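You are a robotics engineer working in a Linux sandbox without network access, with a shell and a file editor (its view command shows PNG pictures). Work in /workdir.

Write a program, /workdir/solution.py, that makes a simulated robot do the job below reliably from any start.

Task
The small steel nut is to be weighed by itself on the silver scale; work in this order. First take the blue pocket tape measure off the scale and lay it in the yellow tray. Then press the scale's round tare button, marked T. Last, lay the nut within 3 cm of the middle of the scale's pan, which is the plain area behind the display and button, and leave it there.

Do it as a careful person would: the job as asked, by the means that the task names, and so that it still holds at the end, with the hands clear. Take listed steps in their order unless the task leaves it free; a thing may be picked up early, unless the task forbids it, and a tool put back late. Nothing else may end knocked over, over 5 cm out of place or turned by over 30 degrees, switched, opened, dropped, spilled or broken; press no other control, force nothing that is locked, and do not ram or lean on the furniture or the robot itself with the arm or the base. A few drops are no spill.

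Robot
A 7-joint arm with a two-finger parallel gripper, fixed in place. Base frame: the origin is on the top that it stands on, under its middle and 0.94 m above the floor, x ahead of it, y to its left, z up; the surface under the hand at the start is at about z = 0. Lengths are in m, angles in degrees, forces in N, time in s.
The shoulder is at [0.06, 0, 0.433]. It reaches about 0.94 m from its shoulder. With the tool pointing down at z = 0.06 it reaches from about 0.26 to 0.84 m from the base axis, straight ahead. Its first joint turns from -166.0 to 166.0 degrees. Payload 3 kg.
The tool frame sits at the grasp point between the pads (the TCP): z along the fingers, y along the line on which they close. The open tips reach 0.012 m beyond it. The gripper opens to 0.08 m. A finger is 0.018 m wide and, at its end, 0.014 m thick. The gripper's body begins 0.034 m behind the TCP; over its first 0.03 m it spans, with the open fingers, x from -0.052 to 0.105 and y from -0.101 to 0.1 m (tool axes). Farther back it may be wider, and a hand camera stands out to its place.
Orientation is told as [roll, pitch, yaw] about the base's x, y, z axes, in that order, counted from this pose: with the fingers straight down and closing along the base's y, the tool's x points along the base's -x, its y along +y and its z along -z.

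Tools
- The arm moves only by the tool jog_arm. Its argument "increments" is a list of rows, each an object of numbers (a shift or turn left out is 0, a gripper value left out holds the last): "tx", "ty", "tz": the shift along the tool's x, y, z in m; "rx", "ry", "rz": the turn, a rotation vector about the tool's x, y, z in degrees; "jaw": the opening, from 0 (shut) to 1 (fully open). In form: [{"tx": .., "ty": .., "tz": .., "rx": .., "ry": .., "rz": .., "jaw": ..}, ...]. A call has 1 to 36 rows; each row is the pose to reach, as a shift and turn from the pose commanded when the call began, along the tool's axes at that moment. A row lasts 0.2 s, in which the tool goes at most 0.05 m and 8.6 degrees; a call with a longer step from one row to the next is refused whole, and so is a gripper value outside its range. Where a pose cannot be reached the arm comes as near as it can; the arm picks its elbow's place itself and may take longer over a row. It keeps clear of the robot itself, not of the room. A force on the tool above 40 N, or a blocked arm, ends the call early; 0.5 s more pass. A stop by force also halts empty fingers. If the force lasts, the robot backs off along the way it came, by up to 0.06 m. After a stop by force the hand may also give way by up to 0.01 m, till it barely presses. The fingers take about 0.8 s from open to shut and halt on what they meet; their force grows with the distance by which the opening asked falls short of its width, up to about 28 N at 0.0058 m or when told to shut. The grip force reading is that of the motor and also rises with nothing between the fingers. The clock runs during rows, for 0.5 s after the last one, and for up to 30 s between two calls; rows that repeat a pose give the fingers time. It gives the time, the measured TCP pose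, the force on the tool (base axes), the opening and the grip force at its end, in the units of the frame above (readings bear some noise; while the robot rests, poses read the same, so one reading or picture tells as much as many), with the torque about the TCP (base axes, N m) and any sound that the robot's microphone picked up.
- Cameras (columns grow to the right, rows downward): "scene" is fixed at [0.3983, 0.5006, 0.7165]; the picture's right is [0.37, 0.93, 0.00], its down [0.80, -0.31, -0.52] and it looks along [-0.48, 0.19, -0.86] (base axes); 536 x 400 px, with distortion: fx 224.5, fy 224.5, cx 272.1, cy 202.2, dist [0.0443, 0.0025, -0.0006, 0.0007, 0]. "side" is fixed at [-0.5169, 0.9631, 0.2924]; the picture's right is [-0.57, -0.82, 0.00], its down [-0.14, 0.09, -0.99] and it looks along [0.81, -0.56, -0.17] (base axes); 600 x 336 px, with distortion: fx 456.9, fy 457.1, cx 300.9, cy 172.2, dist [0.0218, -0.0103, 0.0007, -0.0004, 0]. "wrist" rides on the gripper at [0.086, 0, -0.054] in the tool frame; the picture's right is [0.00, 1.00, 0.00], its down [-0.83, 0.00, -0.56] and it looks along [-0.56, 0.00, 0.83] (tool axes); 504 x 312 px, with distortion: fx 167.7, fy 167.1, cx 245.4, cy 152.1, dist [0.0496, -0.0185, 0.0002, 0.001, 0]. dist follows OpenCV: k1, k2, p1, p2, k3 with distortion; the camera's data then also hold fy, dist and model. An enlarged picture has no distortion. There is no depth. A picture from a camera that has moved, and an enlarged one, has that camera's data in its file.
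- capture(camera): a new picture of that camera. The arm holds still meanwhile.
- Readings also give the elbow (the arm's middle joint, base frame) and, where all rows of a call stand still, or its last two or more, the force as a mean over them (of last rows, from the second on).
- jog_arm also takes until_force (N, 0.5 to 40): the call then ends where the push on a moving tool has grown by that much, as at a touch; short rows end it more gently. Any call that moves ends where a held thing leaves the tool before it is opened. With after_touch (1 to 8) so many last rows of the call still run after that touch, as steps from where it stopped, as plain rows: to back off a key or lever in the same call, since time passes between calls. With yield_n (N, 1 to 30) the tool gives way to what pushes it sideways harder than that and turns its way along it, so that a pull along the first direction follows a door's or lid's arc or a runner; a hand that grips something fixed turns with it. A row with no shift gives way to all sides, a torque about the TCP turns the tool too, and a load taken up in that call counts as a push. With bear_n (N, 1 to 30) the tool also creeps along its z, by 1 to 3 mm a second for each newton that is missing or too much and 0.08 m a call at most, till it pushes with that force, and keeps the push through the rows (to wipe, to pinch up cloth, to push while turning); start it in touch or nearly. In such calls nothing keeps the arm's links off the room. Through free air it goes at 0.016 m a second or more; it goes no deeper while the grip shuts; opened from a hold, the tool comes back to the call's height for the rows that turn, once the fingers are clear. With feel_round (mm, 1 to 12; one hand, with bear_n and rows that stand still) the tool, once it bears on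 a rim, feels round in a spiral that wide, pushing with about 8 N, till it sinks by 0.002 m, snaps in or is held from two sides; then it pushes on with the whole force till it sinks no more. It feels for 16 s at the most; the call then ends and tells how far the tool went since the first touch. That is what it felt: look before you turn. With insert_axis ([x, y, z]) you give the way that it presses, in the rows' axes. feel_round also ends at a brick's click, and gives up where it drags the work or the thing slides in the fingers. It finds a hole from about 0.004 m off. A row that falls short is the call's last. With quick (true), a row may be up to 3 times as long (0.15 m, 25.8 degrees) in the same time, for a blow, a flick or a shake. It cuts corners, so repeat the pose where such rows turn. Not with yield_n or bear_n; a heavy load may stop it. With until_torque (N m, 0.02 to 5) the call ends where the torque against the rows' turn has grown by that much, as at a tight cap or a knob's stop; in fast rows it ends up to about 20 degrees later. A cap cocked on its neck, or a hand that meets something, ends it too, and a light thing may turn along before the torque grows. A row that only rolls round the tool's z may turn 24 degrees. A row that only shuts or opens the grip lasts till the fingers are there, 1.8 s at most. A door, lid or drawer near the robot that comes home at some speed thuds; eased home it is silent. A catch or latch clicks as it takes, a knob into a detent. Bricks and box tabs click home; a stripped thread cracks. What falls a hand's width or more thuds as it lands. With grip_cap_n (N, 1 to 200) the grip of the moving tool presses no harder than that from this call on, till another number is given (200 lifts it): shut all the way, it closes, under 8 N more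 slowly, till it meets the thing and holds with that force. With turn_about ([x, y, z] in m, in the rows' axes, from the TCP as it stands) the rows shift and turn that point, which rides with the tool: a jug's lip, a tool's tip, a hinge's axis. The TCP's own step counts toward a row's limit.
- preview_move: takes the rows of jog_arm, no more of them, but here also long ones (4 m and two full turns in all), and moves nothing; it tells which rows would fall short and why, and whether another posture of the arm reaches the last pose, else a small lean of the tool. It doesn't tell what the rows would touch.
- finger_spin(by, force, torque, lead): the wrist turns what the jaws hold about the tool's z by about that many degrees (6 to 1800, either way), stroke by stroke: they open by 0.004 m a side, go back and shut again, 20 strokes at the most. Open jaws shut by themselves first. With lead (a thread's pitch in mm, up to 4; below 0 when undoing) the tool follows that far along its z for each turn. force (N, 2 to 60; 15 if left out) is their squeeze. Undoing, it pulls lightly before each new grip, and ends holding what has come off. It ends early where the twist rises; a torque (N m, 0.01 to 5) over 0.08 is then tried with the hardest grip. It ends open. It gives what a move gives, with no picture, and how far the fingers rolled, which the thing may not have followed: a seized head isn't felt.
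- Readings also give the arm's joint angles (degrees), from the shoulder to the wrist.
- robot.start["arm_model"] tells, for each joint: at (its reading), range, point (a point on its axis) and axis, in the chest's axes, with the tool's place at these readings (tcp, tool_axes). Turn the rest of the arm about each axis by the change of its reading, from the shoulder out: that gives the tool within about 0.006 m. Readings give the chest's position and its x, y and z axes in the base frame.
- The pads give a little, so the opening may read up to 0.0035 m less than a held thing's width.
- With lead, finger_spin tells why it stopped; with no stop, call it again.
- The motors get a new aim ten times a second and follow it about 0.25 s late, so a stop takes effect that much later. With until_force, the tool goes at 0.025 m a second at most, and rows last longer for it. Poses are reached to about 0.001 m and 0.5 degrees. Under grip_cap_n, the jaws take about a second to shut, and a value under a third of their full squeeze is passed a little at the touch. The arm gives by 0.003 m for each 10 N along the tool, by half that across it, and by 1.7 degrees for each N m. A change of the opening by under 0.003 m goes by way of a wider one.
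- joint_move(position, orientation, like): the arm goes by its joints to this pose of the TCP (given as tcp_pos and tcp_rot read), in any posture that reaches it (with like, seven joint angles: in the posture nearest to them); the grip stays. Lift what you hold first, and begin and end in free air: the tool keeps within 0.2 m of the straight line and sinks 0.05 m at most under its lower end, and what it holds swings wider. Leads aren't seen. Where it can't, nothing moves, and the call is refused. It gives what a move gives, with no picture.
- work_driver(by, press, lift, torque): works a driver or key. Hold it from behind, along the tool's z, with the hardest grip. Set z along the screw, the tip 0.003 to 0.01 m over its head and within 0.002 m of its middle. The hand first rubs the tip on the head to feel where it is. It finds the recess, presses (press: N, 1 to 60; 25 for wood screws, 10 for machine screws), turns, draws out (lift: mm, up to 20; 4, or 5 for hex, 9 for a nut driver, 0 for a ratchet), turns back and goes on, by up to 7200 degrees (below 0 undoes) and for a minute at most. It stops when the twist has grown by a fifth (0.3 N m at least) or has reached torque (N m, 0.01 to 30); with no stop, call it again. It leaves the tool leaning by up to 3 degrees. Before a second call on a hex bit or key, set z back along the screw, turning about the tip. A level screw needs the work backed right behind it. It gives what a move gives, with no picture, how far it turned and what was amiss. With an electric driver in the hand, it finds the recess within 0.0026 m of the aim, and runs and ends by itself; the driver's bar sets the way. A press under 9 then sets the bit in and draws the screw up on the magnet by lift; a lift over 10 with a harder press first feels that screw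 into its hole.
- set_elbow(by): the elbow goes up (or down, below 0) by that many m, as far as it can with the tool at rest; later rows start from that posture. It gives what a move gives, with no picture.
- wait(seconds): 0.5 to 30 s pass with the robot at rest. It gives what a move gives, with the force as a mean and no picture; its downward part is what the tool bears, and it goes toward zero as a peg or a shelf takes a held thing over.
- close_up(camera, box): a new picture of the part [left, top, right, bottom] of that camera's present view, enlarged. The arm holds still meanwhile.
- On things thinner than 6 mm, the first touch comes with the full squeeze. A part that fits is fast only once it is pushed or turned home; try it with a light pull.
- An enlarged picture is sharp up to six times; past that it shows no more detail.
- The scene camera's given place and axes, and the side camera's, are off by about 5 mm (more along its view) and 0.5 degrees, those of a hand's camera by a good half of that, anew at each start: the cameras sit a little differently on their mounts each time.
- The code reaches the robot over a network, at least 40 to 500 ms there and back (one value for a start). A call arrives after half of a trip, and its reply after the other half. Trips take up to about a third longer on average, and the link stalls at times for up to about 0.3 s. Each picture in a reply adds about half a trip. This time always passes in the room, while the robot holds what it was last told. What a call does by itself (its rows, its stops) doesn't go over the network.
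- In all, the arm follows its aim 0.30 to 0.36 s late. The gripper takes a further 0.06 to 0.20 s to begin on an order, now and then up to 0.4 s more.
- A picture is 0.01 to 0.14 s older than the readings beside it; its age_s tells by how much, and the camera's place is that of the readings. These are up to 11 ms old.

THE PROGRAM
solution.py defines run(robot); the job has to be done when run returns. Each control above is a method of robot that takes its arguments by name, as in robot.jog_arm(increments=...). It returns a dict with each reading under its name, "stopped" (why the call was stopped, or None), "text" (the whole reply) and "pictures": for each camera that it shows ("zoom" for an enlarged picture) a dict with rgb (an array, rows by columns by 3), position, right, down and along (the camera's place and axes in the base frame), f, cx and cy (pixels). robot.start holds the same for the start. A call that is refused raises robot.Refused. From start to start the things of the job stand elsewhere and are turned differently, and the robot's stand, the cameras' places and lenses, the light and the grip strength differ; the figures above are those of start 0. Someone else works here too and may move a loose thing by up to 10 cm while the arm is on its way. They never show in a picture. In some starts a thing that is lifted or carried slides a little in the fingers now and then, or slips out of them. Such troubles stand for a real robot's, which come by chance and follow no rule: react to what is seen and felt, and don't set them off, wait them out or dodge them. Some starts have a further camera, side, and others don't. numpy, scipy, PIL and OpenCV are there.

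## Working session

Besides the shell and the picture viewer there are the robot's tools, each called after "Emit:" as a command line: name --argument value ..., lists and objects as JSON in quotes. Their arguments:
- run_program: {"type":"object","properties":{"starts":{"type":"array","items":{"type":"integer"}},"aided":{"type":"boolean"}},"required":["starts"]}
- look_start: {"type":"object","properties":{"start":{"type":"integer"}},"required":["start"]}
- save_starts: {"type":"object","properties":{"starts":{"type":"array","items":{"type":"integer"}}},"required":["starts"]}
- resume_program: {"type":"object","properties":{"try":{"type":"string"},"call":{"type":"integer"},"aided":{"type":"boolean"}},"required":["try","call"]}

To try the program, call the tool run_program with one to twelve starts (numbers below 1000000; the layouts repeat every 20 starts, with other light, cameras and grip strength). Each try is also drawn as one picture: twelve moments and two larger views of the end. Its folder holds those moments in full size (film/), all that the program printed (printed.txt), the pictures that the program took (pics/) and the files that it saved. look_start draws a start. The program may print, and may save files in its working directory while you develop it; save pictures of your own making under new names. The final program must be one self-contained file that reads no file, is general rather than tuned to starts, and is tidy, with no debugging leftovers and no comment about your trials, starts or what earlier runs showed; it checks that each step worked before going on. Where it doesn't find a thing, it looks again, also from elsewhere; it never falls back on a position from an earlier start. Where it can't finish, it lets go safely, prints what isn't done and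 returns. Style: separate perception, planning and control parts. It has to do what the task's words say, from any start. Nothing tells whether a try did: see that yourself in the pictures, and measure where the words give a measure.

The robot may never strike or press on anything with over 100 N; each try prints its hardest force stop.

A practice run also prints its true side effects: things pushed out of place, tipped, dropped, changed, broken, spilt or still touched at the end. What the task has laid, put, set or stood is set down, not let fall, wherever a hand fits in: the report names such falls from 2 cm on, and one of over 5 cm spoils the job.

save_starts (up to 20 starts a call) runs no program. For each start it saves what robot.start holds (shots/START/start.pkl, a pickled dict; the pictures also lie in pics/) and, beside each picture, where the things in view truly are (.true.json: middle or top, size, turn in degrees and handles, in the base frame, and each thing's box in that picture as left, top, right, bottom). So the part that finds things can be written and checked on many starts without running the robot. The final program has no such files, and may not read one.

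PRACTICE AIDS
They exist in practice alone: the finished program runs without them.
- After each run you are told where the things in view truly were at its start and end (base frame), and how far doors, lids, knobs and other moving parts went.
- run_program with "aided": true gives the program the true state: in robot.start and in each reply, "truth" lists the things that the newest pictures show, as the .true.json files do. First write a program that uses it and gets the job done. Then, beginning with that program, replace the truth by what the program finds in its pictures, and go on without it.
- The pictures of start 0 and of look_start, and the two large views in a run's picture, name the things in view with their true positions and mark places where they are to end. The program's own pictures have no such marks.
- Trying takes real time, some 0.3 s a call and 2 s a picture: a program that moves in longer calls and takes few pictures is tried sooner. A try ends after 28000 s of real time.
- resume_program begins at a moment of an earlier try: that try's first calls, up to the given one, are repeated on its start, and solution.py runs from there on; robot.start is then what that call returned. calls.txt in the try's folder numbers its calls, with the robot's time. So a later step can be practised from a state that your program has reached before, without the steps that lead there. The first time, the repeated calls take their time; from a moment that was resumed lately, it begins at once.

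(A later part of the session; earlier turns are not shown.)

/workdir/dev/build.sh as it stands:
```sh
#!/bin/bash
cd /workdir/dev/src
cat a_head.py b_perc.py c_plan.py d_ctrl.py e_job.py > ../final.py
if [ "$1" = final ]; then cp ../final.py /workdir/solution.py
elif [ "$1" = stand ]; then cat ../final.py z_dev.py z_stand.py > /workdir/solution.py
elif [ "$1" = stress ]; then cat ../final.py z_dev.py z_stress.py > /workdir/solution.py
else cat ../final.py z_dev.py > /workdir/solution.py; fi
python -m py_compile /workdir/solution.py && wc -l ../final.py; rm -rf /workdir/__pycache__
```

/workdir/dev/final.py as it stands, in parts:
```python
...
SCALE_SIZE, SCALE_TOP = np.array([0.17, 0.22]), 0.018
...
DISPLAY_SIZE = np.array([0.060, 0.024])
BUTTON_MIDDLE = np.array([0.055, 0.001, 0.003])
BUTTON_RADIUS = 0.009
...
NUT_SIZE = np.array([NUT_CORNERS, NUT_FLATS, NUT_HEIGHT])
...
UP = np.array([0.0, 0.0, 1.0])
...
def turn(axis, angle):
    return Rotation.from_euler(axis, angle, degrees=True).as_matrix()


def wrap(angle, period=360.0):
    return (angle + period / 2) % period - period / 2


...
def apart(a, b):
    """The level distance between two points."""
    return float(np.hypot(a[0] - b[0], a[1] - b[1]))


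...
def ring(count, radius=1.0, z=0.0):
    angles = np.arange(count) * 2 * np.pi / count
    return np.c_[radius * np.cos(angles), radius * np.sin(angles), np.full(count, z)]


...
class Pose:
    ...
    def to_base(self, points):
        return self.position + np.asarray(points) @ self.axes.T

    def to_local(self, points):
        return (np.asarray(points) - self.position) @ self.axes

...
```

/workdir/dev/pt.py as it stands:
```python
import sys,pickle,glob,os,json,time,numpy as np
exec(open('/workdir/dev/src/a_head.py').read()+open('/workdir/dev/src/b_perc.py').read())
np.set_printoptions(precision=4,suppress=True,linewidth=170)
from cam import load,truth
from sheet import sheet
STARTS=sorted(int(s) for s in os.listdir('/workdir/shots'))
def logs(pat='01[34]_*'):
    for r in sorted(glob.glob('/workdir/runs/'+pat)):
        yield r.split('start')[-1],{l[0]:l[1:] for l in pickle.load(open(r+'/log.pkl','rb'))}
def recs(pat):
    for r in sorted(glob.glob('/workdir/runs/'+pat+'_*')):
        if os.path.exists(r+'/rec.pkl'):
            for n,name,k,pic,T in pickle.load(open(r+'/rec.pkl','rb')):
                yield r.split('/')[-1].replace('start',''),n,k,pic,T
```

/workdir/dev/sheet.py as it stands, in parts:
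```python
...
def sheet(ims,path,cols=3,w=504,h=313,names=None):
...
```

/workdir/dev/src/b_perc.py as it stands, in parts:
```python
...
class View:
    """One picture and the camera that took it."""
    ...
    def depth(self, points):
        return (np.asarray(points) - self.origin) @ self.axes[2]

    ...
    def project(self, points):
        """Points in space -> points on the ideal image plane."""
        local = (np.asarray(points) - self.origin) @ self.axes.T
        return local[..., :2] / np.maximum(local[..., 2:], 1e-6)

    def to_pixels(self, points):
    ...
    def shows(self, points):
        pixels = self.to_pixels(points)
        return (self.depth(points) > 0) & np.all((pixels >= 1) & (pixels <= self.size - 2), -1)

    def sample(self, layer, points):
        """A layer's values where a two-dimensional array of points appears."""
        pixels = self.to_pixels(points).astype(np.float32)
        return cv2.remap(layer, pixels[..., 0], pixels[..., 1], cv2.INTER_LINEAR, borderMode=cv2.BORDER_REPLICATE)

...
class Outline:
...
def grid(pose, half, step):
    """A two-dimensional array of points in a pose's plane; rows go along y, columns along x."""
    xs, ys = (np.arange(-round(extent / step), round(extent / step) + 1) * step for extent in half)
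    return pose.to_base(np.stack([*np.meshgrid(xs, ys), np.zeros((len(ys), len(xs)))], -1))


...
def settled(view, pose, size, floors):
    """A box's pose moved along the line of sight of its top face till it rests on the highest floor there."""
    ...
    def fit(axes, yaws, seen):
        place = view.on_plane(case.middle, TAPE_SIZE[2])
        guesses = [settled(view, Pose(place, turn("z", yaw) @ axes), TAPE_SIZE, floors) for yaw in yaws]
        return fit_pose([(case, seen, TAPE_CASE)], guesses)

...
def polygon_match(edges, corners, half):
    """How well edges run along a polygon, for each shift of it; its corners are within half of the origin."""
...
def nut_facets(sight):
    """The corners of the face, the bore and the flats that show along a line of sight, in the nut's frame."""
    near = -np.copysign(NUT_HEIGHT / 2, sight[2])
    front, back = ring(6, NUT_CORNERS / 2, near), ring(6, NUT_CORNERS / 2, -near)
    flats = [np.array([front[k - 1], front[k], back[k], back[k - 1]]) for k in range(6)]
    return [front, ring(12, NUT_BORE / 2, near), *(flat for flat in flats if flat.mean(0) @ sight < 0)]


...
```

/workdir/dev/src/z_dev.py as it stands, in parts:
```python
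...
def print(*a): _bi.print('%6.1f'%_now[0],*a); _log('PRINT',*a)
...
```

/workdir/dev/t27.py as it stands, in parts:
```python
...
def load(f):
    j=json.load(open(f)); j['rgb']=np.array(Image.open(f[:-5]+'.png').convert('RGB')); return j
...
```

```bash
cd /workdir && cat dev/src/e_job.py dev/src/z_dev.py dev/src/z_stand.py
```

```text
# --------------------------------------------------------------------- the job

ATTEMPTS = 12
CARRY_STEP = 0.012
TAPE, TRAY, SCALE, NUT = "tape measure", "tray", "scale", "nut"
HOVER_HEIGHT = {TAPE: 0.122, TRAY: 0.16, SCALE: 0.125, NUT: 0.09}
CLOSE_UP_SPAN = {TAPE: 0.12, TRAY: 0.3, SCALE: 0.12, NUT: 0.06}
GRIPPED_WIDTH = {TAPE: (0.025, 0.079), NUT: (0.006, 0.021)}


class Scout:
    """Finds things, moving the hand camera where needed, and remembers where it last saw them."""

    def __init__(self, robot, arm):
        self.arm = arm
        self.cameras = Cameras(robot, arm)
        self.seen = {}
        self.focus = arm.pose.position
        self.nut_may_stand = False  # it lies flat until it has fallen

    def blocks(self, *without):
        makers = {SCALE: lambda pose: [scale_block(pose), button_block(pose)], TRAY: tray_walls,
                  TAPE: lambda pose: [tape_block(pose)]}
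        return [block for name, make in makers.items() if name in self.seen and name not in without
                for block in make(self.seen[name])]

    def floors(self):
        makers = {SCALE: scale_block, TRAY: tray_floor}
        return [make(self.seen[name]) for name, make in makers.items() if name in self.seen]

    def floor_under(self, point):
        return max([floor.top for floor in self.floors() if floor.beside(point) < 0], default=0.0)

    def place_of(self, name):
        """The point to look at for a thing seen before."""
        pose = self.seen[name]
        return pose.to_base(BUTTON_MIDDLE * 0.6) if name == SCALE else pose.position

    def guesses(self, name, view):
        if name == NUT:
            return rough_nuts(view, self.focus)
        if name == TAPE:
            return rough_tapes(view)
        pose = (measure_tray if name == TRAY else measure_scale)(view)
        return [pose.position] if pose else []

    def measure(self, name, camera, near):
        """Measure a thing in a close-up of a place, and remember it; None if it is not there."""
        view = self.cameras.look_closely(camera, near, CLOSE_UP_SPAN[name])
        if name in (TAPE, NUT):
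            pose = (measure_tape if name == TAPE else measure_nut)(view, near, self.floors())
            if not pose and name == NUT and self.nut_may_stand and apart(near, self.arm.pose.position) < 0.15:
                pose = measure_standing_nut(view, near, self.floors(), self.seen[SCALE])
        else:
            pose = (measure_tray if name == TRAY else measure_scale)(view)
        if pose:
            self.seen[name] = pose
        return pose

    def glance(self, camera="wrist"):
        """Note the scale and the tray if one picture shows them; returns that picture.

        Only the hand camera's view of the tray is exact; else it counts where a thing is new or has moved.
        """
        view = self.cameras.look(camera)
        for name, pose in ((SCALE, measure_scale(view)), (TRAY, measure_tray(view))):
            if pose and ((name, camera) == (TRAY, "wrist") or name not in self.seen
                         or apart(pose.position, self.seen[name].position) > 0.025):
                self.seen[name] = pose
        return view

    def spot(self, name, camera, thoroughly=False):
        """Look for a thing from where the arm is; thoroughly means in enlarged parts round the focus too."""
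        places = at_height(self.focus, 0) + np.vstack([np.zeros(3), ring(6, 0.25)]) if thoroughly else []
        views = chain([self.glance(camera)], (self.cameras.look_closely(camera, place, 0.3) for place in places))
        return any(self.measure(name, camera, place) for view in views for place in self.guesses(name, view)[:3])

    def spot_standing_nut(self, around):
        """Go over the ground round a place in close-ups, in which alone a nut on edge shows."""
        places = sorted(around + np.vstack([ring(6, 0.045), ring(12, 0.085)]), key=lambda at: apart(at, self.focus))
        return self.nut_may_stand and any(
            self.measure(NUT, "wrist", at_height(at, self.floor_under(at) + NUT_FLATS / 2)) for at in places)

    def search(self, name):
        """Look for a thing with both cameras, from one lookout after another."""
        if name in self.seen:
            self.focus = self.seen.pop(name).position
        for swing, gaze in ((0, 0), (25, 60), (25, 0), (0, -50), (-25, 0), (0, 130)):
            with suppress(Mishap):
                self.arm.move(route(self.arm.pose, lookout(self.focus, swing, gaze)))
            if any(self.spot(name, camera, thoroughly=name in (SCALE, NUT)) for camera in ("wrist", "scene")):
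                return
        raise GiveUp(f"the {name} is nowhere to be seen")

    def hover(self, name, yaw):
        """Hold the hand over a thing, or as near to that as the arm gets."""
        place = self.place_of(name)
        height = HOVER_HEIGHT[name] + (self.floor_under(place) if name == NUT else 0.0)
        pose = hand(at_radius(at_height(place, height), 0, EASY_REACH), yaw)
        self.arm.move(route(self.arm.pose, pose), tolerance=0.1)

    def locate(self, name, yaw=None):
        """Measure a thing from close above till two looks agree, so that it is known to lie still.

        Where it does not show from one side, the others are tried, and then it is searched for.
        """
        sides = []
        for _ in range(14):
            if name not in self.seen:
                self.search(name)
            sides = sides or [0, 60, -60, 120]
            before = self.place_of(name)
            self.hover(name, (azimuth(before) if yaw is None else yaw) + sides[0])
            if self.measure(name, "wrist", before):
                if apart(self.place_of(name), before) < 0.003:
                    self.focus = before
                    return self.seen[name]
            elif not (self.spot(name, "wrist") or name == NUT and self.spot_standing_nut(before)):
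                del sides[0]
                if not sides:
                    self.search(name)
        raise GiveUp(f"the {name} cannot be measured")

    def still_there(self, name):
        """Whether a look from where the hand is shows a thing at its known place."""
        known, place = self.seen[name], self.place_of(name)
        there = self.measure(name, "wrist", place) and apart(self.place_of(name), place) < 0.006
        self.seen[name] = known
        return there

    def calibrate(self):
        """Find the error of the hand camera's mount by looking at the tape measure from three sides."""
        for _ in range(3):
            place = self.locate(TAPE).position
            hands, views = [], []
            for side in (40, -40, 0):
                self.hover(TAPE, azimuth(place) + side)
                hands.append(self.arm.pose)
                views.append(self.cameras.look_closely("wrist", place, CLOSE_UP_SPAN[TAPE]))
            tapes = [labelled_tape(view, place) for view in views]
            if all(tape and tape.tilt < 7 for tape in tapes):
                error, spread = mount_error(hands, views, tapes, self.floor_under(place))
                if spread < 0.001 and np.linalg.norm(error) < 0.014:
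                    self.cameras.mount_error = error
                    return


class Job:
    """The three steps, each repeated till a look shows that it has worked."""

    def __init__(self, robot):
        self.arm = Arm(robot)
        self.scout = Scout(robot, self.arm)
        self.hold = None
        self.tried = []  # the poses tried since the last grip that held
        self.steps = [("lay the tape measure in the tray", self.tape_into_tray),
                      ("press the tare button", self.press_tare),
                      ("lay the nut on the middle of the pan", self.nut_onto_pan),
                      ("check that the tape measure is still in the tray", self.tape_into_tray)]

    def work(self):
        self.get_ready()
        while self.steps:
            name, step = self.steps[0]
            for _ in range(ATTEMPTS):
                try:
                    if step():
                        break
                except Mishap as mishap:
                    print(f"Trying again to {name}: {mishap}.")
                    self.let_go()
            else:
                raise GiveUp("too many attempts")
            self.steps.pop(0)

    def get_ready(self):
        """Bring the arm to a lookout over the work, find the things, and calibrate the hand camera."""
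        arm, scout = self.arm, self.scout
        if scout.spot(TAPE, "scene"):
            scout.focus = scout.place_of(TAPE)
        arm.unfold(lookout(scout.focus))
        arm.set_gap(JAW_SPAN)
        if not scout.spot(TAPE, "wrist"):
            scout.search(TAPE)
        scout.focus = scout.place_of(TAPE)
        for name in (SCALE, NUT, TRAY):
            if name not in scout.seen:
                scout.search(name)
        with suppress(Mishap):
            scout.calibrate()

    def first_feasible(self, poses, way_to, what):
        for pose in poses:
            if self.arm.can_pass([*way_to(pose), pose]):
                return pose
        raise Mishap(f"there is no way to {what}")

    def approach(self, name, plan, height):
        """Choose a pose to work on a thing in, and stand above it; the thing is checked from that side."""
        arm, scout = self.arm, self.scout
        for _ in range(4):
            before = scout.seen[name]
            pose = self.first_feasible(untried_first(plan(before), self.tried),
                                       lambda end: route(arm.pose, end.shifted(height * UP)), f"reach the {name}")
            now = scout.locate(name, hand_yaw(pose))
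            if apart(now.position, before.position) < 0.005 and abs(wrap(now.yaw - before.yaw, 30)) < 8:
                pose = pose.shifted(at_height(now.position - before.position, 0))
                arm.move([pose.at_height(arm.pose.position[2]), pose.shifted(height * UP)], step=0.015)
                if scout.still_there(name):
                    return pose
                if apart(scout.locate(name, hand_yaw(pose)).position, now.position) < 0.003:
                    arm.move([pose.at_height(arm.pose.position[2]), pose.shifted(height * UP)], step=0.015)
                    return pose
        raise Mishap(f"the {name} keeps moving")

    def grip(self, name, grasp, bottom):
        """Go down to a grasp and shut the fingers; at the nut they feel for what it lies on first."""
        arm, (least, most) = self.arm, GRIPPED_WIDTH[name]
        self.tried.append(grasp)
        if arm.lower(grasp, beyond=0.003 if name == NUT else 0.0, force=3 if name == NUT else 5):
            if arm.pose.position[2] > grasp.position[2] + 0.004:
                raise Mishap("the fingers met something on the way down")
            arm.ease_off()
        arm.set_gap(0)
        if not least < arm.gap < most:
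            raise Mishap(f"the fingers did not shut on the {name} as they should")
        self.hold, self.tried = Hold(name, arm.pose, self.scout.seen[name], bottom), []

    def check_hold(self):
        """If the held thing is gone, it will be looked for under the hand first."""
        hold = self.hold
        if self.arm.gap < GRIPPED_WIDTH[hold.name][0]:
            self.hold = None
            self.scout.seen[hold.name] = hold.carried(self.arm.pose).at_height(hold.thing.position[2])
            self.scout.nut_may_stand |= hold.name == NUT
            raise Mishap(f"the {hold.name} slipped out of the fingers")

    def carry(self, waypoints):
        try:
            self.arm.move(waypoints, step=CARRY_STEP)
        finally:
            self.check_hold()

    def set_down(self, pose, gap):
        """Lower the held thing till it rests where it should, open the fingers and draw back."""
        touched = self.arm.lower(pose, beyond=0.008, force=3)
        self.check_hold()
        if not touched or self.arm.pose.position[2] > pose.position[2] + 0.016:
            self.arm.rise(pose.position[2] + 0.03)
            return False
        self.arm.set_gap(max(gap, self.arm.gap + 0.01))
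        self.hold = None
        self.arm.rise(TRAVEL_HEIGHT)
        return True

    def let_go(self):
        """Leave the hand empty, open and clear; what it holds is put back where it was taken from."""
        arm = self.arm
        if self.hold:
            with suppress(Mishap):
                self.carry(carry_route(arm.pose, self.hold.hand, max(arm.pose.position[2], self.hold.hand.position[2])))
        if self.hold:
            arm.lower(arm.pose.at_height(self.hold.height_for(0.0)), beyond=0.005, force=3)
        if arm.gap > 0.005:
            arm.set_gap(arm.gap + 0.012)
        self.hold = None
        arm.rise(TRAVEL_HEIGHT)
        arm.set_gap(JAW_SPAN)

    def tape_into_tray(self):
        """Returns True if the tape measure lies in the tray; otherwise takes it there."""
        arm, scout = self.arm, self.scout
        arm.set_gap(JAW_SPAN)
        tape = scout.locate(TAPE)
        scout.glance()
        if lies_in(tape, scout.seen[TRAY]):
            return True
        floor = scout.floor_under(tape.position)
        try:
            grasp = self.approach(TAPE, lambda pose: tape_grasps(pose, floor, scout.blocks(TAPE)), 0.036)
            self.grip(TAPE, grasp, bottom=scout.seen[TAPE].to_base(TAPE_CASE)[:, 2].min())
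        except Mishap:
            if is_propped(tape):
                self.push_tape_flat()
            raise
        scout.glance("scene")
        self.carry_tape_to_rim()
        self.set_tape_in_tray()
        return False

    def push_tape_flat(self):
        """Push a propped-up tape measure that the fingers could not take, so that it comes to lie flat."""
        arm = self.arm
        self.let_go()
        if is_propped(tape := self.scout.locate(TAPE)):
            start, end = push_off_prop(tape, self.scout.blocks(TAPE))
            arm.set_gap(0)
            arm.move([*route(arm.pose, start)[:-1], start.shifted(0.03 * UP)])
            if not arm.lower(start, beyond=0.0, force=3):
                arm.follow(straight_path(start, end, 0.004), until_force=5)

    def way_into_tray(self):
        """The pose that sets the held tape measure down in the tray, and waypoints to above that."""
        start, hold = self.arm.pose, righted(self.hold)
        height = hold.height_for(TRAY_RIM + 0.01)
        placings = untried_first(tape_placings(hold, self.scout.seen[TRAY], start), self.tried)
        placing = self.first_feasible(placings, lambda end: carry_route(start, end, height), "reach into the tray")
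        return placing, carry_route(start, placing, height)

    def carry_tape_to_rim(self):
        """Carry the tape measure up to the tray, and allow for how far it has slid down in the fingers by then."""
        def sag():
            return measure_sag(self.scout.cameras.look("wrist"), self.hold.carried(self.arm.pose))

        _, way = self.way_into_tray()
        if outside := short_of_tray(path_through(self.arm.pose, way, CARRY_STEP), self.scout.seen[TRAY]):
            before = sag()
            self.carry(outside)
            after = sag()
            if None not in (before, after) and after - before > 0.003:
                self.hold = self.hold.sagged(after - before)

    def set_tape_in_tray(self):
        """Set the held tape measure down, once a look from above, from one side or another, confirms the tray."""
        scout = self.scout
        for _ in range(6):
            tray = scout.seen[TRAY]
            placing, way = self.way_into_tray()
            self.carry(way)
            if not (now := measure_tray(scout.cameras.look("wrist"), tray)):
                self.tried.append(placing)
                scout.glance("scene")
                continue
            scout.seen[TRAY] = now
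            if apart(now.position, tray.position) < 0.003 and abs(wrap(now.yaw - tray.yaw, 90)) < 3:
                scout.seen[TAPE] = self.hold.carried(placing)
                if self.set_down(placing, TAPE_RELEASE_GAP):
                    return
        raise Mishap("the tape measure could not be set down in the tray")

    def display_shows_zero(self):
        scale = self.scout.locate(SCALE)
        return display_glyphs(self.scout.cameras.look_closely("wrist", scale.position, 0.07), scale) == 2

    def press_tare(self):
        """Returns True once the button has clicked and the display shows zero."""
        arm, scout = self.arm, self.scout
        scout.locate(SCALE)
        touch = self.approach(SCALE, button_touches, 0.03)
        arm.set_gap(0)
        arm.move([touch.shifted(0.01 * UP), touch.shifted(0.002 * UP)], step=0.004)
        if not arm.press(force=4):
            raise Mishap("the button did not click")
        self.let_go()
        return self.display_shows_zero()

    def nut_onto_pan(self):
        """Returns True if the nut lies on the middle of the pan; otherwise takes it there."""
        arm, scout = self.arm, self.scout
        arm.set_gap(JAW_SPAN)
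        nut = scout.locate(NUT)
        floor = scout.floor_under(nut.position)
        lies_on_scale = floor == SCALE_TOP and not stands(nut)
        if lies_on_scale and apart(nut.position, scout.locate(SCALE).to_base(PAN_MIDDLE)) < 0.02:
            return True
        grasp = self.approach(NUT, lambda pose: nut_grasps(pose, floor, scout.blocks()), 0.025)
        arm.set_gap(NUT_GAP)
        self.grip(NUT, grasp, bottom=floor)
        if apart((clear := drawn_clear(self.hold, scout.blocks())).position, arm.pose.position) > 0.001:
            self.carry([clear])
        self.take_nut_to_pan()
        return False

    def take_nut_to_pan(self):
        """Carry the held nut low over the scale, and set it down if the scale is still where it was."""
        arm, scout = self.arm, self.scout
        for _ in range(4):
            scale = scout.seen[SCALE]
            highest = highest_between(arm.pose.position, scale.to_base(PAN_MIDDLE), scout.blocks())
            height = self.hold.height_for(highest + 0.011)
            placing = self.first_feasible(nut_placings(self.hold, scale),
                                          lambda end: carry_route(arm.pose, end, height), "reach the pan")
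            self.carry(carry_route(arm.pose, placing, height))
            scout.glance()
            if scout.seen[SCALE] is scale:
                scout.seen[NUT] = self.hold.carried(placing)
                if self.set_down(placing, NUT_GAP):
                    return
        raise Mishap("the nut could not be set down on the pan")


def run(robot):
    job = Job(robot)
    try:
        job.work()
        print("Done: the tape measure is in the tray, the scale is tared, and the nut lies on its pan.")
    except Exception as reason:  # whatever it is, the hand has to end empty and clear
        print(f"Stopped: {reason}. Not done: {'; '.join(name for name, _ in job.steps)}.")
    with suppress(robot.Refused):
        job.let_go()
        job.arm.rise(0.2)


# ---- development trailer (not part of the final program)
import pickle as _pk, time as _time, traceback as _tb, builtins as _bi
_run=run
_LOG=open('log.txt','w'); _T={}; _REC=[]; _now=[0]
def _log(*a): _bi.print('%6.1f'%_now[0],*a,file=_LOG,flush=True)
def print(*a): _bi.print('%6.1f'%_now[0],*a); _log('PRINT',*a)
np.set_printoptions(precision=4,suppress=True,linewidth=200)
class _Spy:
    def __init__(s,r): s.r=r; s.start=r.start; s.Refused=r.Refused; s.n=0; s.pics=0; s.pv=0
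    def __getattr__(s,name):
        def call(**k):
            s.n+=1
            try: r=getattr(s.r,name)(**k)
            except s.r.Refused as e: _log(s.n,name,'REFUSED',e); raise
            for t in r.get('truth') or []: _T[t['name']]=t
            if 'time_s' in r: _now[0]=r['time_s']
            if 'tcp_pos' in r:
                rows=k.get('increments',[])
                _log(s.n,name,len(rows),{a:b for a,b in k.items() if a not in('increments','like','position','orientation')},rows[0] if len(rows)==1 else '',r['tcp_pos'],r['tcp_rot'],'F',r.get('mean force',r['contact_force']),'gap',r['finger_gap'],r['stopped'] or '','SHORT' if 'out of reach' in r['text'] else '', [l for l in r['text'].split('\n') if 'sound' in l or 'heard' in l] or '')
                if 'bear_n' in k: _log(r['text'].replace('\n',' | '))
            elif name=='preview_move': s.pv+=1; _log(s.n,name,r['text'][:130].replace('\n',' '))
            else:
                s.pics+=1; _REC.append((s.n,name,k,list(r['pictures'].values())[0],dict(_T))); _log(s.n,name,k)
            return r
        return call
_TN={'measure_tape':('pocket tape measure','centre',180),'measure_tray':('yellow to test tray','top',90),'measure_scale':('parts scale pan','top',360),'measure_nut':('nut','centre',60),'measure_standing_nut':('nut','centre',180)}
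def _wrap(fn):
    f=globals()[fn]
    def g(*a,**k):
        r=f(*a,**k)
        if fn in _TN and r is not None:
            n,key,per=_TN[fn]; t=_T.get(n); p=r.to_base(PAN_MIDDLE) if fn=='measure_scale' else r.position
            _log('     ',fn,p,'yaw %.1f tilt %.1f'%(r.yaw,r.tilt),*(('err',(Pose.level(t[key],t['yaw']).to_local(p)*1000).round(1),round(wrap(r.yaw-t['yaw'],per),1),'truetilt',t.get('tilt')) if t else ()))
        else: _log('     ',fn,r)
        return r
    globals()[fn]=g
for _n in list(_TN)+['mount_error','display_glyphs','measure_sag']: _wrap(_n)
def run(robot):
    t0=_time.time(); spy=_Spy(robot)
    for t in robot.start.get('truth') or []: _T[t['name']]=t
    try: _run(spy)
    except Exception: _log(_tb.format_exc()); raise
    finally:
        _pk.dump(_REC,open('rec.pkl','wb')); print('calls',spy.n,'pics',spy.pics,'previews',spy.pv,'real %.0f cpu %.0f'%(_time.time()-t0,_time.process_time()))

# ---- practice hook (development only): stand the nut on edge
_carry=Job.carry; _done=set()
def _true_nut(job):
    job.scout.cameras.look("wrist"); t=_T['nut']; _log('TRUE NUT',t)
    return np.array(t['centre']),t['yaw'],t.get('tilt',0)
def _pick(job,c,yaw,lean,floor):
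    arm=job.arm; g=on_tip(at_height(c,floor),yaw,lean)
    arm.set_gap(NUT_GAP); arm.move(route(arm.pose,g.shifted(0.02*UP),0.08))
    if arm.lower(g,beyond=0.003,force=3): arm.ease_off()
    arm.set_gap(0); _log('PICK gap',arm.gap); return arm.pose
def _make_stand(job,rng,place):
    arm=job.arm; s=job.scout.seen[SCALE]
    for _ in range(8):
        arm.set_gap(NUT_GAP); arm.rise(0.09)
        c,yaw,tilt=_true_nut(job)
        if 80<tilt<100: return c,yaw
        az=azimuth(c); want=az+rng.uniform(75,115)
        y=want+wrap(yaw+30-want,60)
        g=_pick(job,c,y,21,job.scout.floor_under(c))
        if arm.gap<0.006: continue
        try:
            arm.move([g.at_height(0.07),hand(at_height(place,0.07),want,-15),hand(at_height(place,0.07),want,-rng.uniform(44,49))],step=0.02)
            arm.lower(arm.pose.at_height(0.017),beyond=0.004,force=2)
        except Mishap as m: _log('HOOK',m)
        arm.set_gap(NUT_GAP); arm.rise(0.09); arm.move([hand(at_height(place,0.09),az+20)])
    raise GiveUp('hook failed')
def _move_standing(job,c,yaw,to,toyaw,floor):
    arm=job.arm; az=azimuth(c)+45
    y=az+wrap(yaw+90-az,180); g=_pick(job,c,y,0,job.scout.floor_under(c))
    y2=az+wrap(toyaw+90-az,180)
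    end=hand(at_height(to,g.position[2]-job.scout.floor_under(c)+floor),y2)
    arm.move(carry_route(g,end,0.05),step=0.015); arm.lower(end,beyond=0.006,force=3); arm.set_gap(NUT_GAP); arm.rise(0.09)
def _views(job,rng):
    c,yaw,tilt=_true_nut(job)
    for side in (0,60,-60,120):
        job.scout.seen[NUT]=Pose.level(at_height(c,c[2]-0.004)+np.r_[rng.uniform(-.012,.012,2),0],0)
        job.scout.hover(NUT,azimuth(c)+side)
        job.scout.cameras.look_closely('wrist',job.scout.seen[NUT].position,CLOSE_UP_SPAN[NUT]); job.scout.cameras.look('wrist')
    return c,yaw,tilt
def _true_scale():
    t=_T['parts scale pan']; p=Pose.level(t['top'],t['yaw']); return Pose(p.to_base(-PAN_MIDDLE),p.axes)
def _hook(self, waypoints):
    arm=self.arm
    if self.hold.name!=NUT or _done: return _carry(self,waypoints)
    _done.add(1)
    rng=np.random.default_rng(int(np.asarray(arm.robot.start['pictures']['wrist']['rgb'],int).sum()))
    hold=self.hold; self.hold=None; s=_true_scale()
    c,yaw=_make_stand(self,rng,s.to_base([0.17,0.04,0]))
    kind=KINDS[int(rng.integers(len(KINDS)))]
    to={'bench':([0.085+rng.uniform(0.03,0.07),rng.uniform(0.01,0.06),0],rng.uniform(0,180),0),
        'along':([0.085+rng.uniform(0.007,0.012),rng.uniform(0.0,0.07),0],s.yaw+90+rng.uniform(-10,10),0),
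        'across':([0.085+rng.uniform(0.012,0.018),rng.uniform(0.03,0.07),0],s.yaw+rng.uniform(-40,40),0),
        'pan':([rng.uniform(0,0.07),rng.uniform(0.04,0.11),0],rng.uniform(0,180),SCALE_TOP)}[kind]
    goal=Pose.level(s.to_base(to[0]),to[1]); goal=Pose(at_height(goal.position,to[2]+0.008),goal.axes@turn('x',90))
    now=Pose(c,turn('z',yaw)@turn('x',90))
    for g in nut_grasps(goal,to[2],[scale_block(s),button_block(s)]):
        if abs(hand_lean(g))>1: continue
        h=Hold(NUT,g,goal,to[2]); p=[h.placing(at_height(c,0),yaw-goal.yaw+k) for k in (0,180)]
        p=min(p,key=lambda q:abs(wrist_turn(q)))
        arm.set_gap(NUT_GAP); arm.move(route(arm.pose,p.shifted(0.02*UP),0.08))
        if arm.lower(p,beyond=0.003,force=3): arm.ease_off()
        arm.set_gap(0); arm.move(carry_route(arm.pose,g,0.05),step=0.015); arm.lower(g,beyond=0.006,force=3); arm.set_gap(NUT_GAP); arm.rise(0.09)
        break
    c,yaw,tilt=_true_nut(self); print('HOOK',kind,c,'tilt',tilt)
    ahead=s.to_base(PAN_MIDDLE)-c; ahead=ahead/np.linalg.norm(ahead)*rng.uniform(0.01,0.06)+np.r_[rng.uniform(-.015,.015,2),0]
    there=hand(at_height(c+ahead,0.09),azimuth(c)); arm.move([there]); arm.set_gap(0)
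    self.hold=hold; self.check_hold()
KINDS=['bench','along','across','pan']
Job.carry=_hook
```

```bash
cd /workdir/dev && cat u11.py; ls; ls ../runs | tail -5
```

```text
from pt import *
src=open('/workdir/dev/src/b_perc.py').read()
i=src.index('def measure_standing_nut'); j=src.index('def mount_error')
exec(src[i:j].replace('def measure_standing_nut','def scored').replace('return settled(view, nut, NUT_SIZE, floors) if match > 0.36 else None','return match,nut'))
POS=[];NEG=[]
for pat in sys.argv[1:]:
  for tag,n,k,pic,T in recs(pat):
    t=T.get('nut')
    if not t or k['camera']!='wrist' or 'box' not in k or not 80<t.get('tilt',0)<100: continue
    v=View(pic); c=np.array(t['centre']); p=T['parts scale pan']; s=Pose.level(p['top'],p['yaw']); s=Pose(s.to_base(-PAN_MIDDLE),s.axes)
    mid=v.on_plane(v.from_pixels(v.size/2)[0],c[2])
    if v.pixels_for(0.016,mid)<45 or apart(mid,v.origin)>0.22: continue
    seen=v.shows(c+ring(8,0.012))
    pic=dict(pic,rgb=np.asarray(pic['rgb'],np.uint8))
    if seen.all() and apart(mid,c)<0.028: POS.append((tag,n,pic,c,t,mid,s))
    elif not seen.any(): NEG.append((tag,n,pic,c,t,mid,s))
pickle.dump((POS,NEG),open('stand2.pkl','wb')); print(len(POS),len(NEG))
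R=[(*scored(View(m[2]),m[5],[],m[6]),m) for m in POS]
R.sort(key=lambda r:r[0]); print(np.round([r[0] for r in R],2))
ims=[];names=[]
for sc,p,(tag,n,pic,c,t,mid,s) in R[:32]:
    v=View(pic); im=v.rgb.astype(np.uint8).copy()
    for z in (-1,1):
        for u in v.to_pixels(p.to_base(ring(6,0.00925,z*0.004))): cv2.circle(im,tuple(np.int32(u)),2,(255,0,0),-1)
    p0=v.to_pixels(c); r=v.pixels_for(0.025,c); M=np.float32([[r/95,0,p0[0]-r],[0,r/95,p0[1]-r]])
    ims.append(cv2.warpAffine(im,M,(190,190),flags=cv2.WARP_INVERSE_MAP|cv2.INTER_CUBIC)); names.append(f'{tag[4:]} {n} {sc:.2f} {wrap(p.yaw-t["yaw"],180):.0f}d')
sheet(ims,'v/u11.png',cols=8,w=190,h=190,names=names)
build.sh
cam.py
col.py
collect1.py
e30.py
e31.py
e32.py
e33.py
e34.py
e35.py
e36.py
ed.py
explore1.py
explore2.py
final.py
final_v1.py
final_v2.py
final_v3.py
final_v4.py
hard.pkl
kin.py
m4012.png
pt.py
sh2.py
sheet.py
show.py
src
src_v1
src_v4
stand.pkl
stand2.pkl
t1.py
t10.py
t11.py
t12.py
t13.py
t14.py
t15.py
t16.py
t17.py
t18.py
t19.py
t2.py
t20.py
t21.py
t22.py
t23.py
t24.py
t25.py
t26.py
t27.py
t3.py
t4.py
t5.py
t6.py
t7.py
t8.py
t9.py
u1.py
u10.py
u11.py
u2.py
u3.py
u4.py
u5.py
u6.py
u7.py
u8.py
u9.py
unw2.py
unwind.py
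v
045_start523
045_start528
045_start531
045_start534
046_start508
```

```bash
cd /workdir/dev && ./build.sh >/dev/null && cat pt.py && cat > u12.py <<'E'
from pt import *
import multiprocessing as mp
src=open('/workdir/dev/src/b_perc.py').read()
i=src.index('def measure_standing_nut'); j=src.index('def mount_error')
exec(src[i:j].replace('def measure_standing_nut','def scored').replace('return settled(view, nut, NUT_SIZE, floors) if match > 0.36 else None','return match,nut'))
POS,NEG=pickle.load(open('stand2.pkl','rb'))
CAP=[0.01,1.0]
def edge_directions(light):
    down, right = np.gradient(cv2.GaussianBlur(light, (0, 0), CAP[1]))
    slope = right + 1j * down
    doubled = slope ** 2 / (np.abs(slope) ** 2 + CAP[0] ** 2)
    return np.dstack([doubled.real, doubled.imag]).astype(np.float32)
def one(a):
    cap,m=a; CAP[:]=cap
    sc,p=scored(View(m[2]),m[5],[],m[6]); v=View(m[2])
    return sc, np.linalg.norm(v.project(p.position)-v.project(m[3]))*v.depth(m[3])*1000, wrap(p.yaw-m[4]['yaw'],180), apart(p.position,m[5])*1000
cv2.setNumThreads(1)
with mp.Pool(4) as P:
  for cap in ([0.01,1.0],[0.006,1.0],[0.004,1.0],[0.003,1.0],[0.004,0.6],[0.004,1.5]):
    a=np.array(P.map(one,[(cap,m) for m in POS])); b=np.array(P.map(one,[(cap,m) for m in NEG]))
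    print(cap,'POS',np.sort(a[:,0])[:14].round(2),'wrong',((a[:,1]>6)).sum(),'yaw>15',(abs(a[:,2])>15).sum(),'| NEG',np.sort(b[:,0])[::-1][:8].round(2),flush=True)
E
nproc; time python u12.py
```

```text
import sys,pickle,glob,os,json,time,numpy as np
exec(open('/workdir/dev/src/a_head.py').read()+open('/workdir/dev/src/b_perc.py').read())
np.set_printoptions(precision=4,suppress=True,linewidth=170)
from cam import load,truth
from sheet import sheet
STARTS=sorted(int(s) for s in os.listdir('/workdir/shots'))
def logs(pat='01[34]_*'):
    for r in sorted(glob.glob('/workdir/runs/'+pat)):
        yield r.split('start')[-1],{l[0]:l[1:] for l in pickle.load(open(r+'/log.pkl','rb'))}
def recs(pat):
    for r in sorted(glob.glob('/workdir/runs/'+pat+'_*')):
        if os.path.exists(r+'/rec.pkl'):
            for n,name,k,pic,T in pickle.load(open(r+'/rec.pkl','rb')):
                yield r.split('/')[-1].replace('start',''),n,k,pic,T
2
[0.01, 1.0] POS [0.3  0.32 0.33 0.33 0.33 0.33 0.34 0.34 0.34 0.34 0.35 0.35 0.36 0.37] wrong 0 yaw>15 1 | NEG [0.4  0.4  0.39 0.38 0.38 0.36 0.36 0.33]
[0.006, 1.0] POS [0.33 0.34 0.34 0.35 0.35 0.35 0.35 0.37 0.37 0.37 0.37 0.38 0.39 0.39] wrong 0 yaw>15 1 | NEG [0.55 0.54 0.42 0.42 0.4  0.38 0.38 0.36]
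[0.004, 1.0] POS [0.35 0.35 0.35 0.36 0.36 0.36 0.36 0.37 0.38 0.38 0.38 0.39 0.4  0.4 ] wrong 1 yaw>15 0 | NEG [0.58 0.58 0.44 0.42 0.42 0.41 0.39 0.38]
[0.003, 1.0] POS [0.35 0.36 0.36 0.37 0.37 0.37 0.38 0.38 0.38 0.38 0.39 0.4  0.4  0.4 ] wrong 1 yaw>15 0 | NEG [0.6  0.59 0.46 0.43 0.42 0.41 0.4  0.38]
[0.004, 0.6] POS [0.33 0.34 0.34 0.34 0.37 0.37 0.37 0.37 0.37 0.38 0.38 0.38 0.39 0.39] wrong 0 yaw>15 0 | NEG [0.59 0.55 0.47 0.4  0.39 0.38 0.37 0.36]
Still running in the background as job /tmp/bash_jobs.1000/e80c85d5160b (pid 12240).
```

```bash
kill -- -$(cat /tmp/bash_jobs.1000/e80c85d5160b/pid); cd /workdir/dev && cat > u13.py <<'E'
from pt import *
import multiprocessing as mp
src=open('/workdir/dev/src/b_perc.py').read()
i=src.index('def measure_standing_nut'); j=src.index('def mount_error')
exec(src[i:j].replace('def measure_standing_nut','def scored').replace('return settled(view, nut, NUT_SIZE, floors) if match > 0.36 else None','return match,nut'))
POS,NEG=pickle.load(open('stand2.pkl','rb'))
def one(m):
    sc,p=scored(View(m[2]),m[5],[],m[6]); return sc,p.position,p.axes
cv2.setNumThreads(1)
with mp.Pool(2) as P: R=P.map(one,NEG)
R=sorted(zip(R,NEG),key=lambda r:-r[0][0]); print(np.round([r[0][0] for r in R[:40]],2))
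ims=[];names=[]
for (sc,pos,ax),(tag,n,pic,c,t,mid,s) in R[:16]:
    p=Pose(pos,ax); v=View(pic); im=v.rgb.astype(np.uint8).copy()
    for z in (-1,1):
        for u in v.to_pixels(p.to_base(ring(6,0.00925,z*0.004))): cv2.circle(im,tuple(np.int32(u)),2,(255,0,0),-1)
    ims.append(im); names.append(f'{tag[4:]} {n} {sc:.2f} d{apart(pos,c)*1000:.0f}')
sheet(ims,'v/u13.png',cols=4,w=380,h=235,names=names)
E
time python u13.py
```

```text
[0.4  0.4  0.39 0.38 0.38 0.36 0.36 0.33 0.33 0.32 0.31 0.31 0.3  0.3  0.29 0.29 0.29 0.29 0.29 0.29 0.28 0.28 0.28 0.27 0.27 0.27 0.27 0.27 0.27 0.27 0.26 0.26 0.26
 0.26 0.25 0.25 0.25 0.25 0.25 0.25]
real	1m17.870s
user	2m24.208s
sys	0m0.661s
```

View /workdir/dev/v/u13.png

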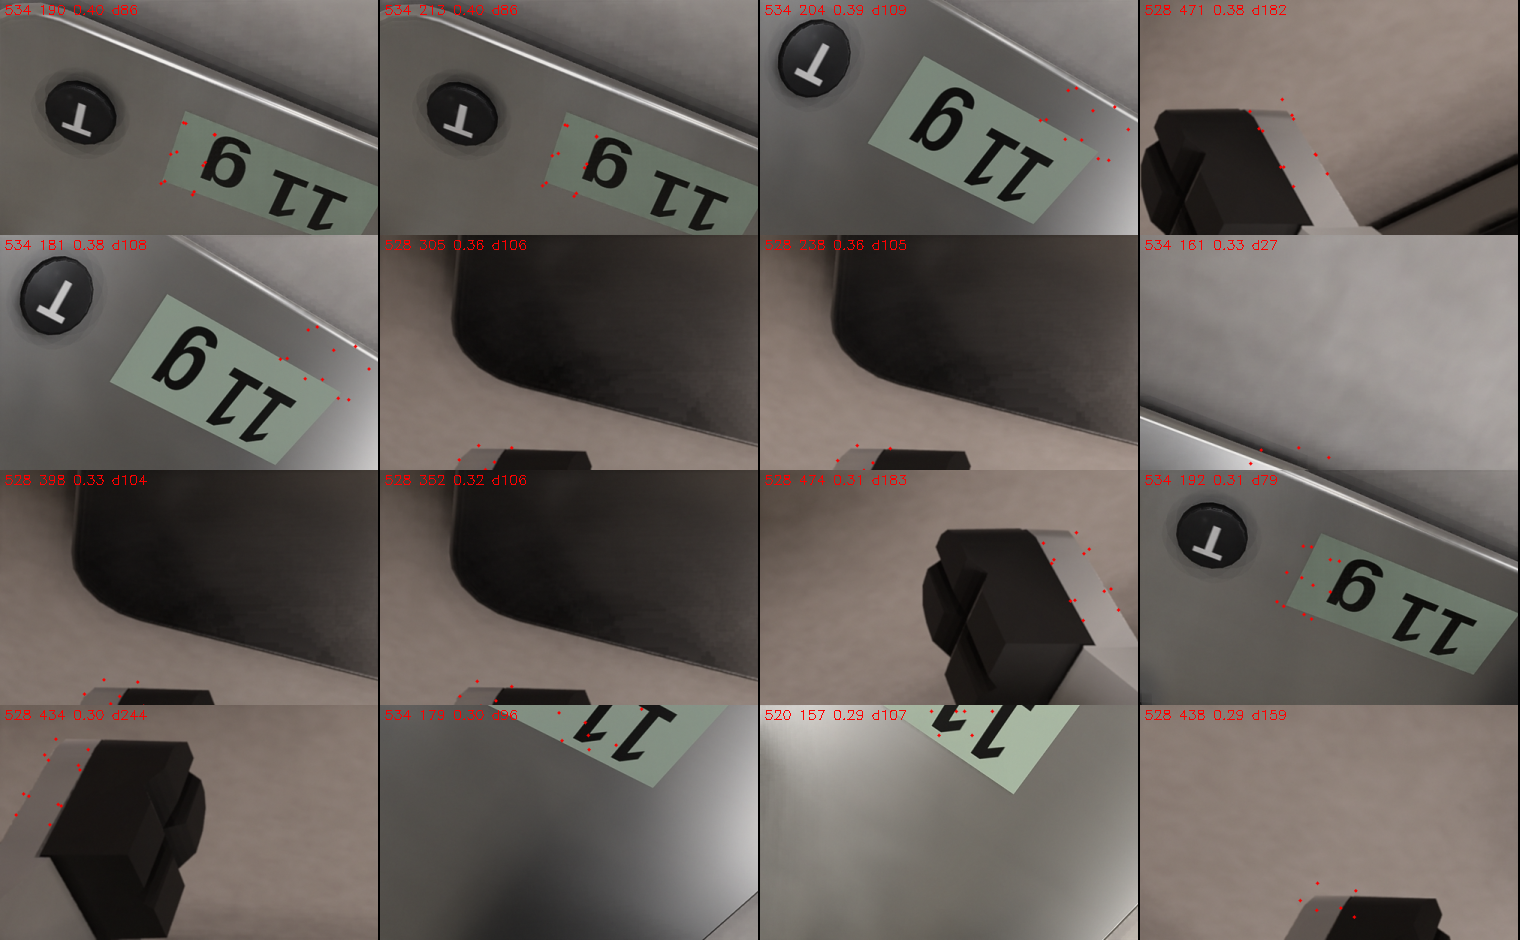

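```bash
cd /workdir/dev && python - <<'E'
p='src/b_perc.py'; s=open(p).read()
i=s.index('def measure_standing_nut'); j=s.index('def mount_error')
new='''def on_controls(view, points, scale):
    """Whether points appear on the scale's display or button, parts of which look like a nut on edge."""
    rays = points - view.origin
    hits = scale.to_local(view.origin + rays * (SCALE_TOP + 0.001 - view.origin[2]) / rays[..., 2:])[..., :2]
    return (np.all(np.abs(hits) < DISPLAY_SIZE / 2 + 0.002, -1)
            | (np.linalg.norm(hits - BUTTON_MIDDLE[:2], axis=-1) < BUTTON_RADIUS + 0.002))


def measure_standing_nut(view, near, floors, scale):
    """The pose of a nut that stands on edge near a point, y up, if all its facets show; else None.

    Fainter edges will do where it is right at that point.
    """
    step, half = 0.0004, 28
    sight = (near - view.origin) / np.linalg.norm(near - view.origin)
    screen = Pose(near, Rotation.align_vectors([sight], [UP])[0].as_matrix())
    points = grid(screen, (0.04, 0.04), step)
    edges = edge_directions(view.sample(view.light, points))
    edges[on_controls(view, points, scale) | ~view.shows(points)] = 0
    fits = []
    for yaw in range(0, 180, 6):
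        nut = Pose(near, turn("z", yaw) @ turn("x", 90))
        weakest = np.min([polygon_match(edges, screen.to_local(nut.to_base(facet))[:, :2] / step, half)
                          for facet in nut_facets(sight @ nut.axes)], 0)
        _, match, _, (col, row) = cv2.minMaxLoc(weakest)
        fits.append((match, Pose(points[row + half, col + half], nut.axes)))
    match, nut = max(fits, key=lambda fit: fit[0])
    needed = 0.28 if apart(nut.position, near) < 0.006 else 0.33
    return settled(view, nut, NUT_SIZE, floors) if match > needed else None


'''
open(p,'w').write(s[:i]+new+s[j:])
E
sed -i "s/if match > 0.36 else None/if match > needed else None/" u13.py
cat > u14.py <<'E'
from pt import *
import multiprocessing as mp
src=open('/workdir/dev/src/b_perc.py').read()
i=src.index('def measure_standing_nut'); j=src.index('def mount_error')
exec(src[i:j].replace('def measure_standing_nut','def scored').replace('return settled(view, nut, NUT_SIZE, floors) if match > needed else None','return match,nut,needed'))
POS,NEG=pickle.load(open('stand2.pkl','rb'))
def one(m):
    sc,p,need=scored(View(m[2]),m[5],[],m[6]); return sc,need,apart(p.position,m[3])*1000
cv2.setNumThreads(1)
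with mp.Pool(2) as P: a=np.array(P.map(one,POS)); b=np.array(P.map(one,NEG))
print('POS found',(a[:,0]>a[:,1]).sum(),len(a)); print(a[a[:,0]<=a[:,1]].round(2))
print('NEG false',(b[:,0]>b[:,1]).sum(),len(b)); print([(NEG[i][:2],b[i].round(2)) for i in np.argsort(-b[:,0])[:10]])
E
time python u14.py
```

```text
POS found 52 52
[]
NEG false 1 199
[(('045_528', 471), array([  0.38,   0.33, 181.59])), (('045_528', 474), array([  0.31,   0.33, 183.19])), (('045_528', 434), array([  0.3 ,   0.33, 244.03])), (('045_534', 181), array([  0.27,   0.33, 109.44])), (('045_528', 420), array([  0.27,   0.33, 104.99])), (('045_528', 422), array([  0.27,   0.33, 109.83])), (('045_520', 180), array([  0.27,   0.33, 101.17])), (('045_528', 450), array([  0.27,   0.33, 168.3 ])), (('045_528', 446), array([  0.25,   0.33, 167.34])), (('045_534', 204), array([  0.25,   0.33, 110.46]))]
real	1m34.594s
user	2m57.093s
sys	0m0.705s
```

```bash
cd /workdir/dev && sed -i 's/< 0.006 else 0.33/< 0.006 else 0.35/' src/b_perc.py && grep -n "needed = 0.28" src/b_perc.py && ./build.sh stand && awk 'length>120' final.py | wc -l
```

```text
442:    needed = 0.28 if apart(nut.position, near) < 0.006 else 0.35
1466 ../final.py
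0
```

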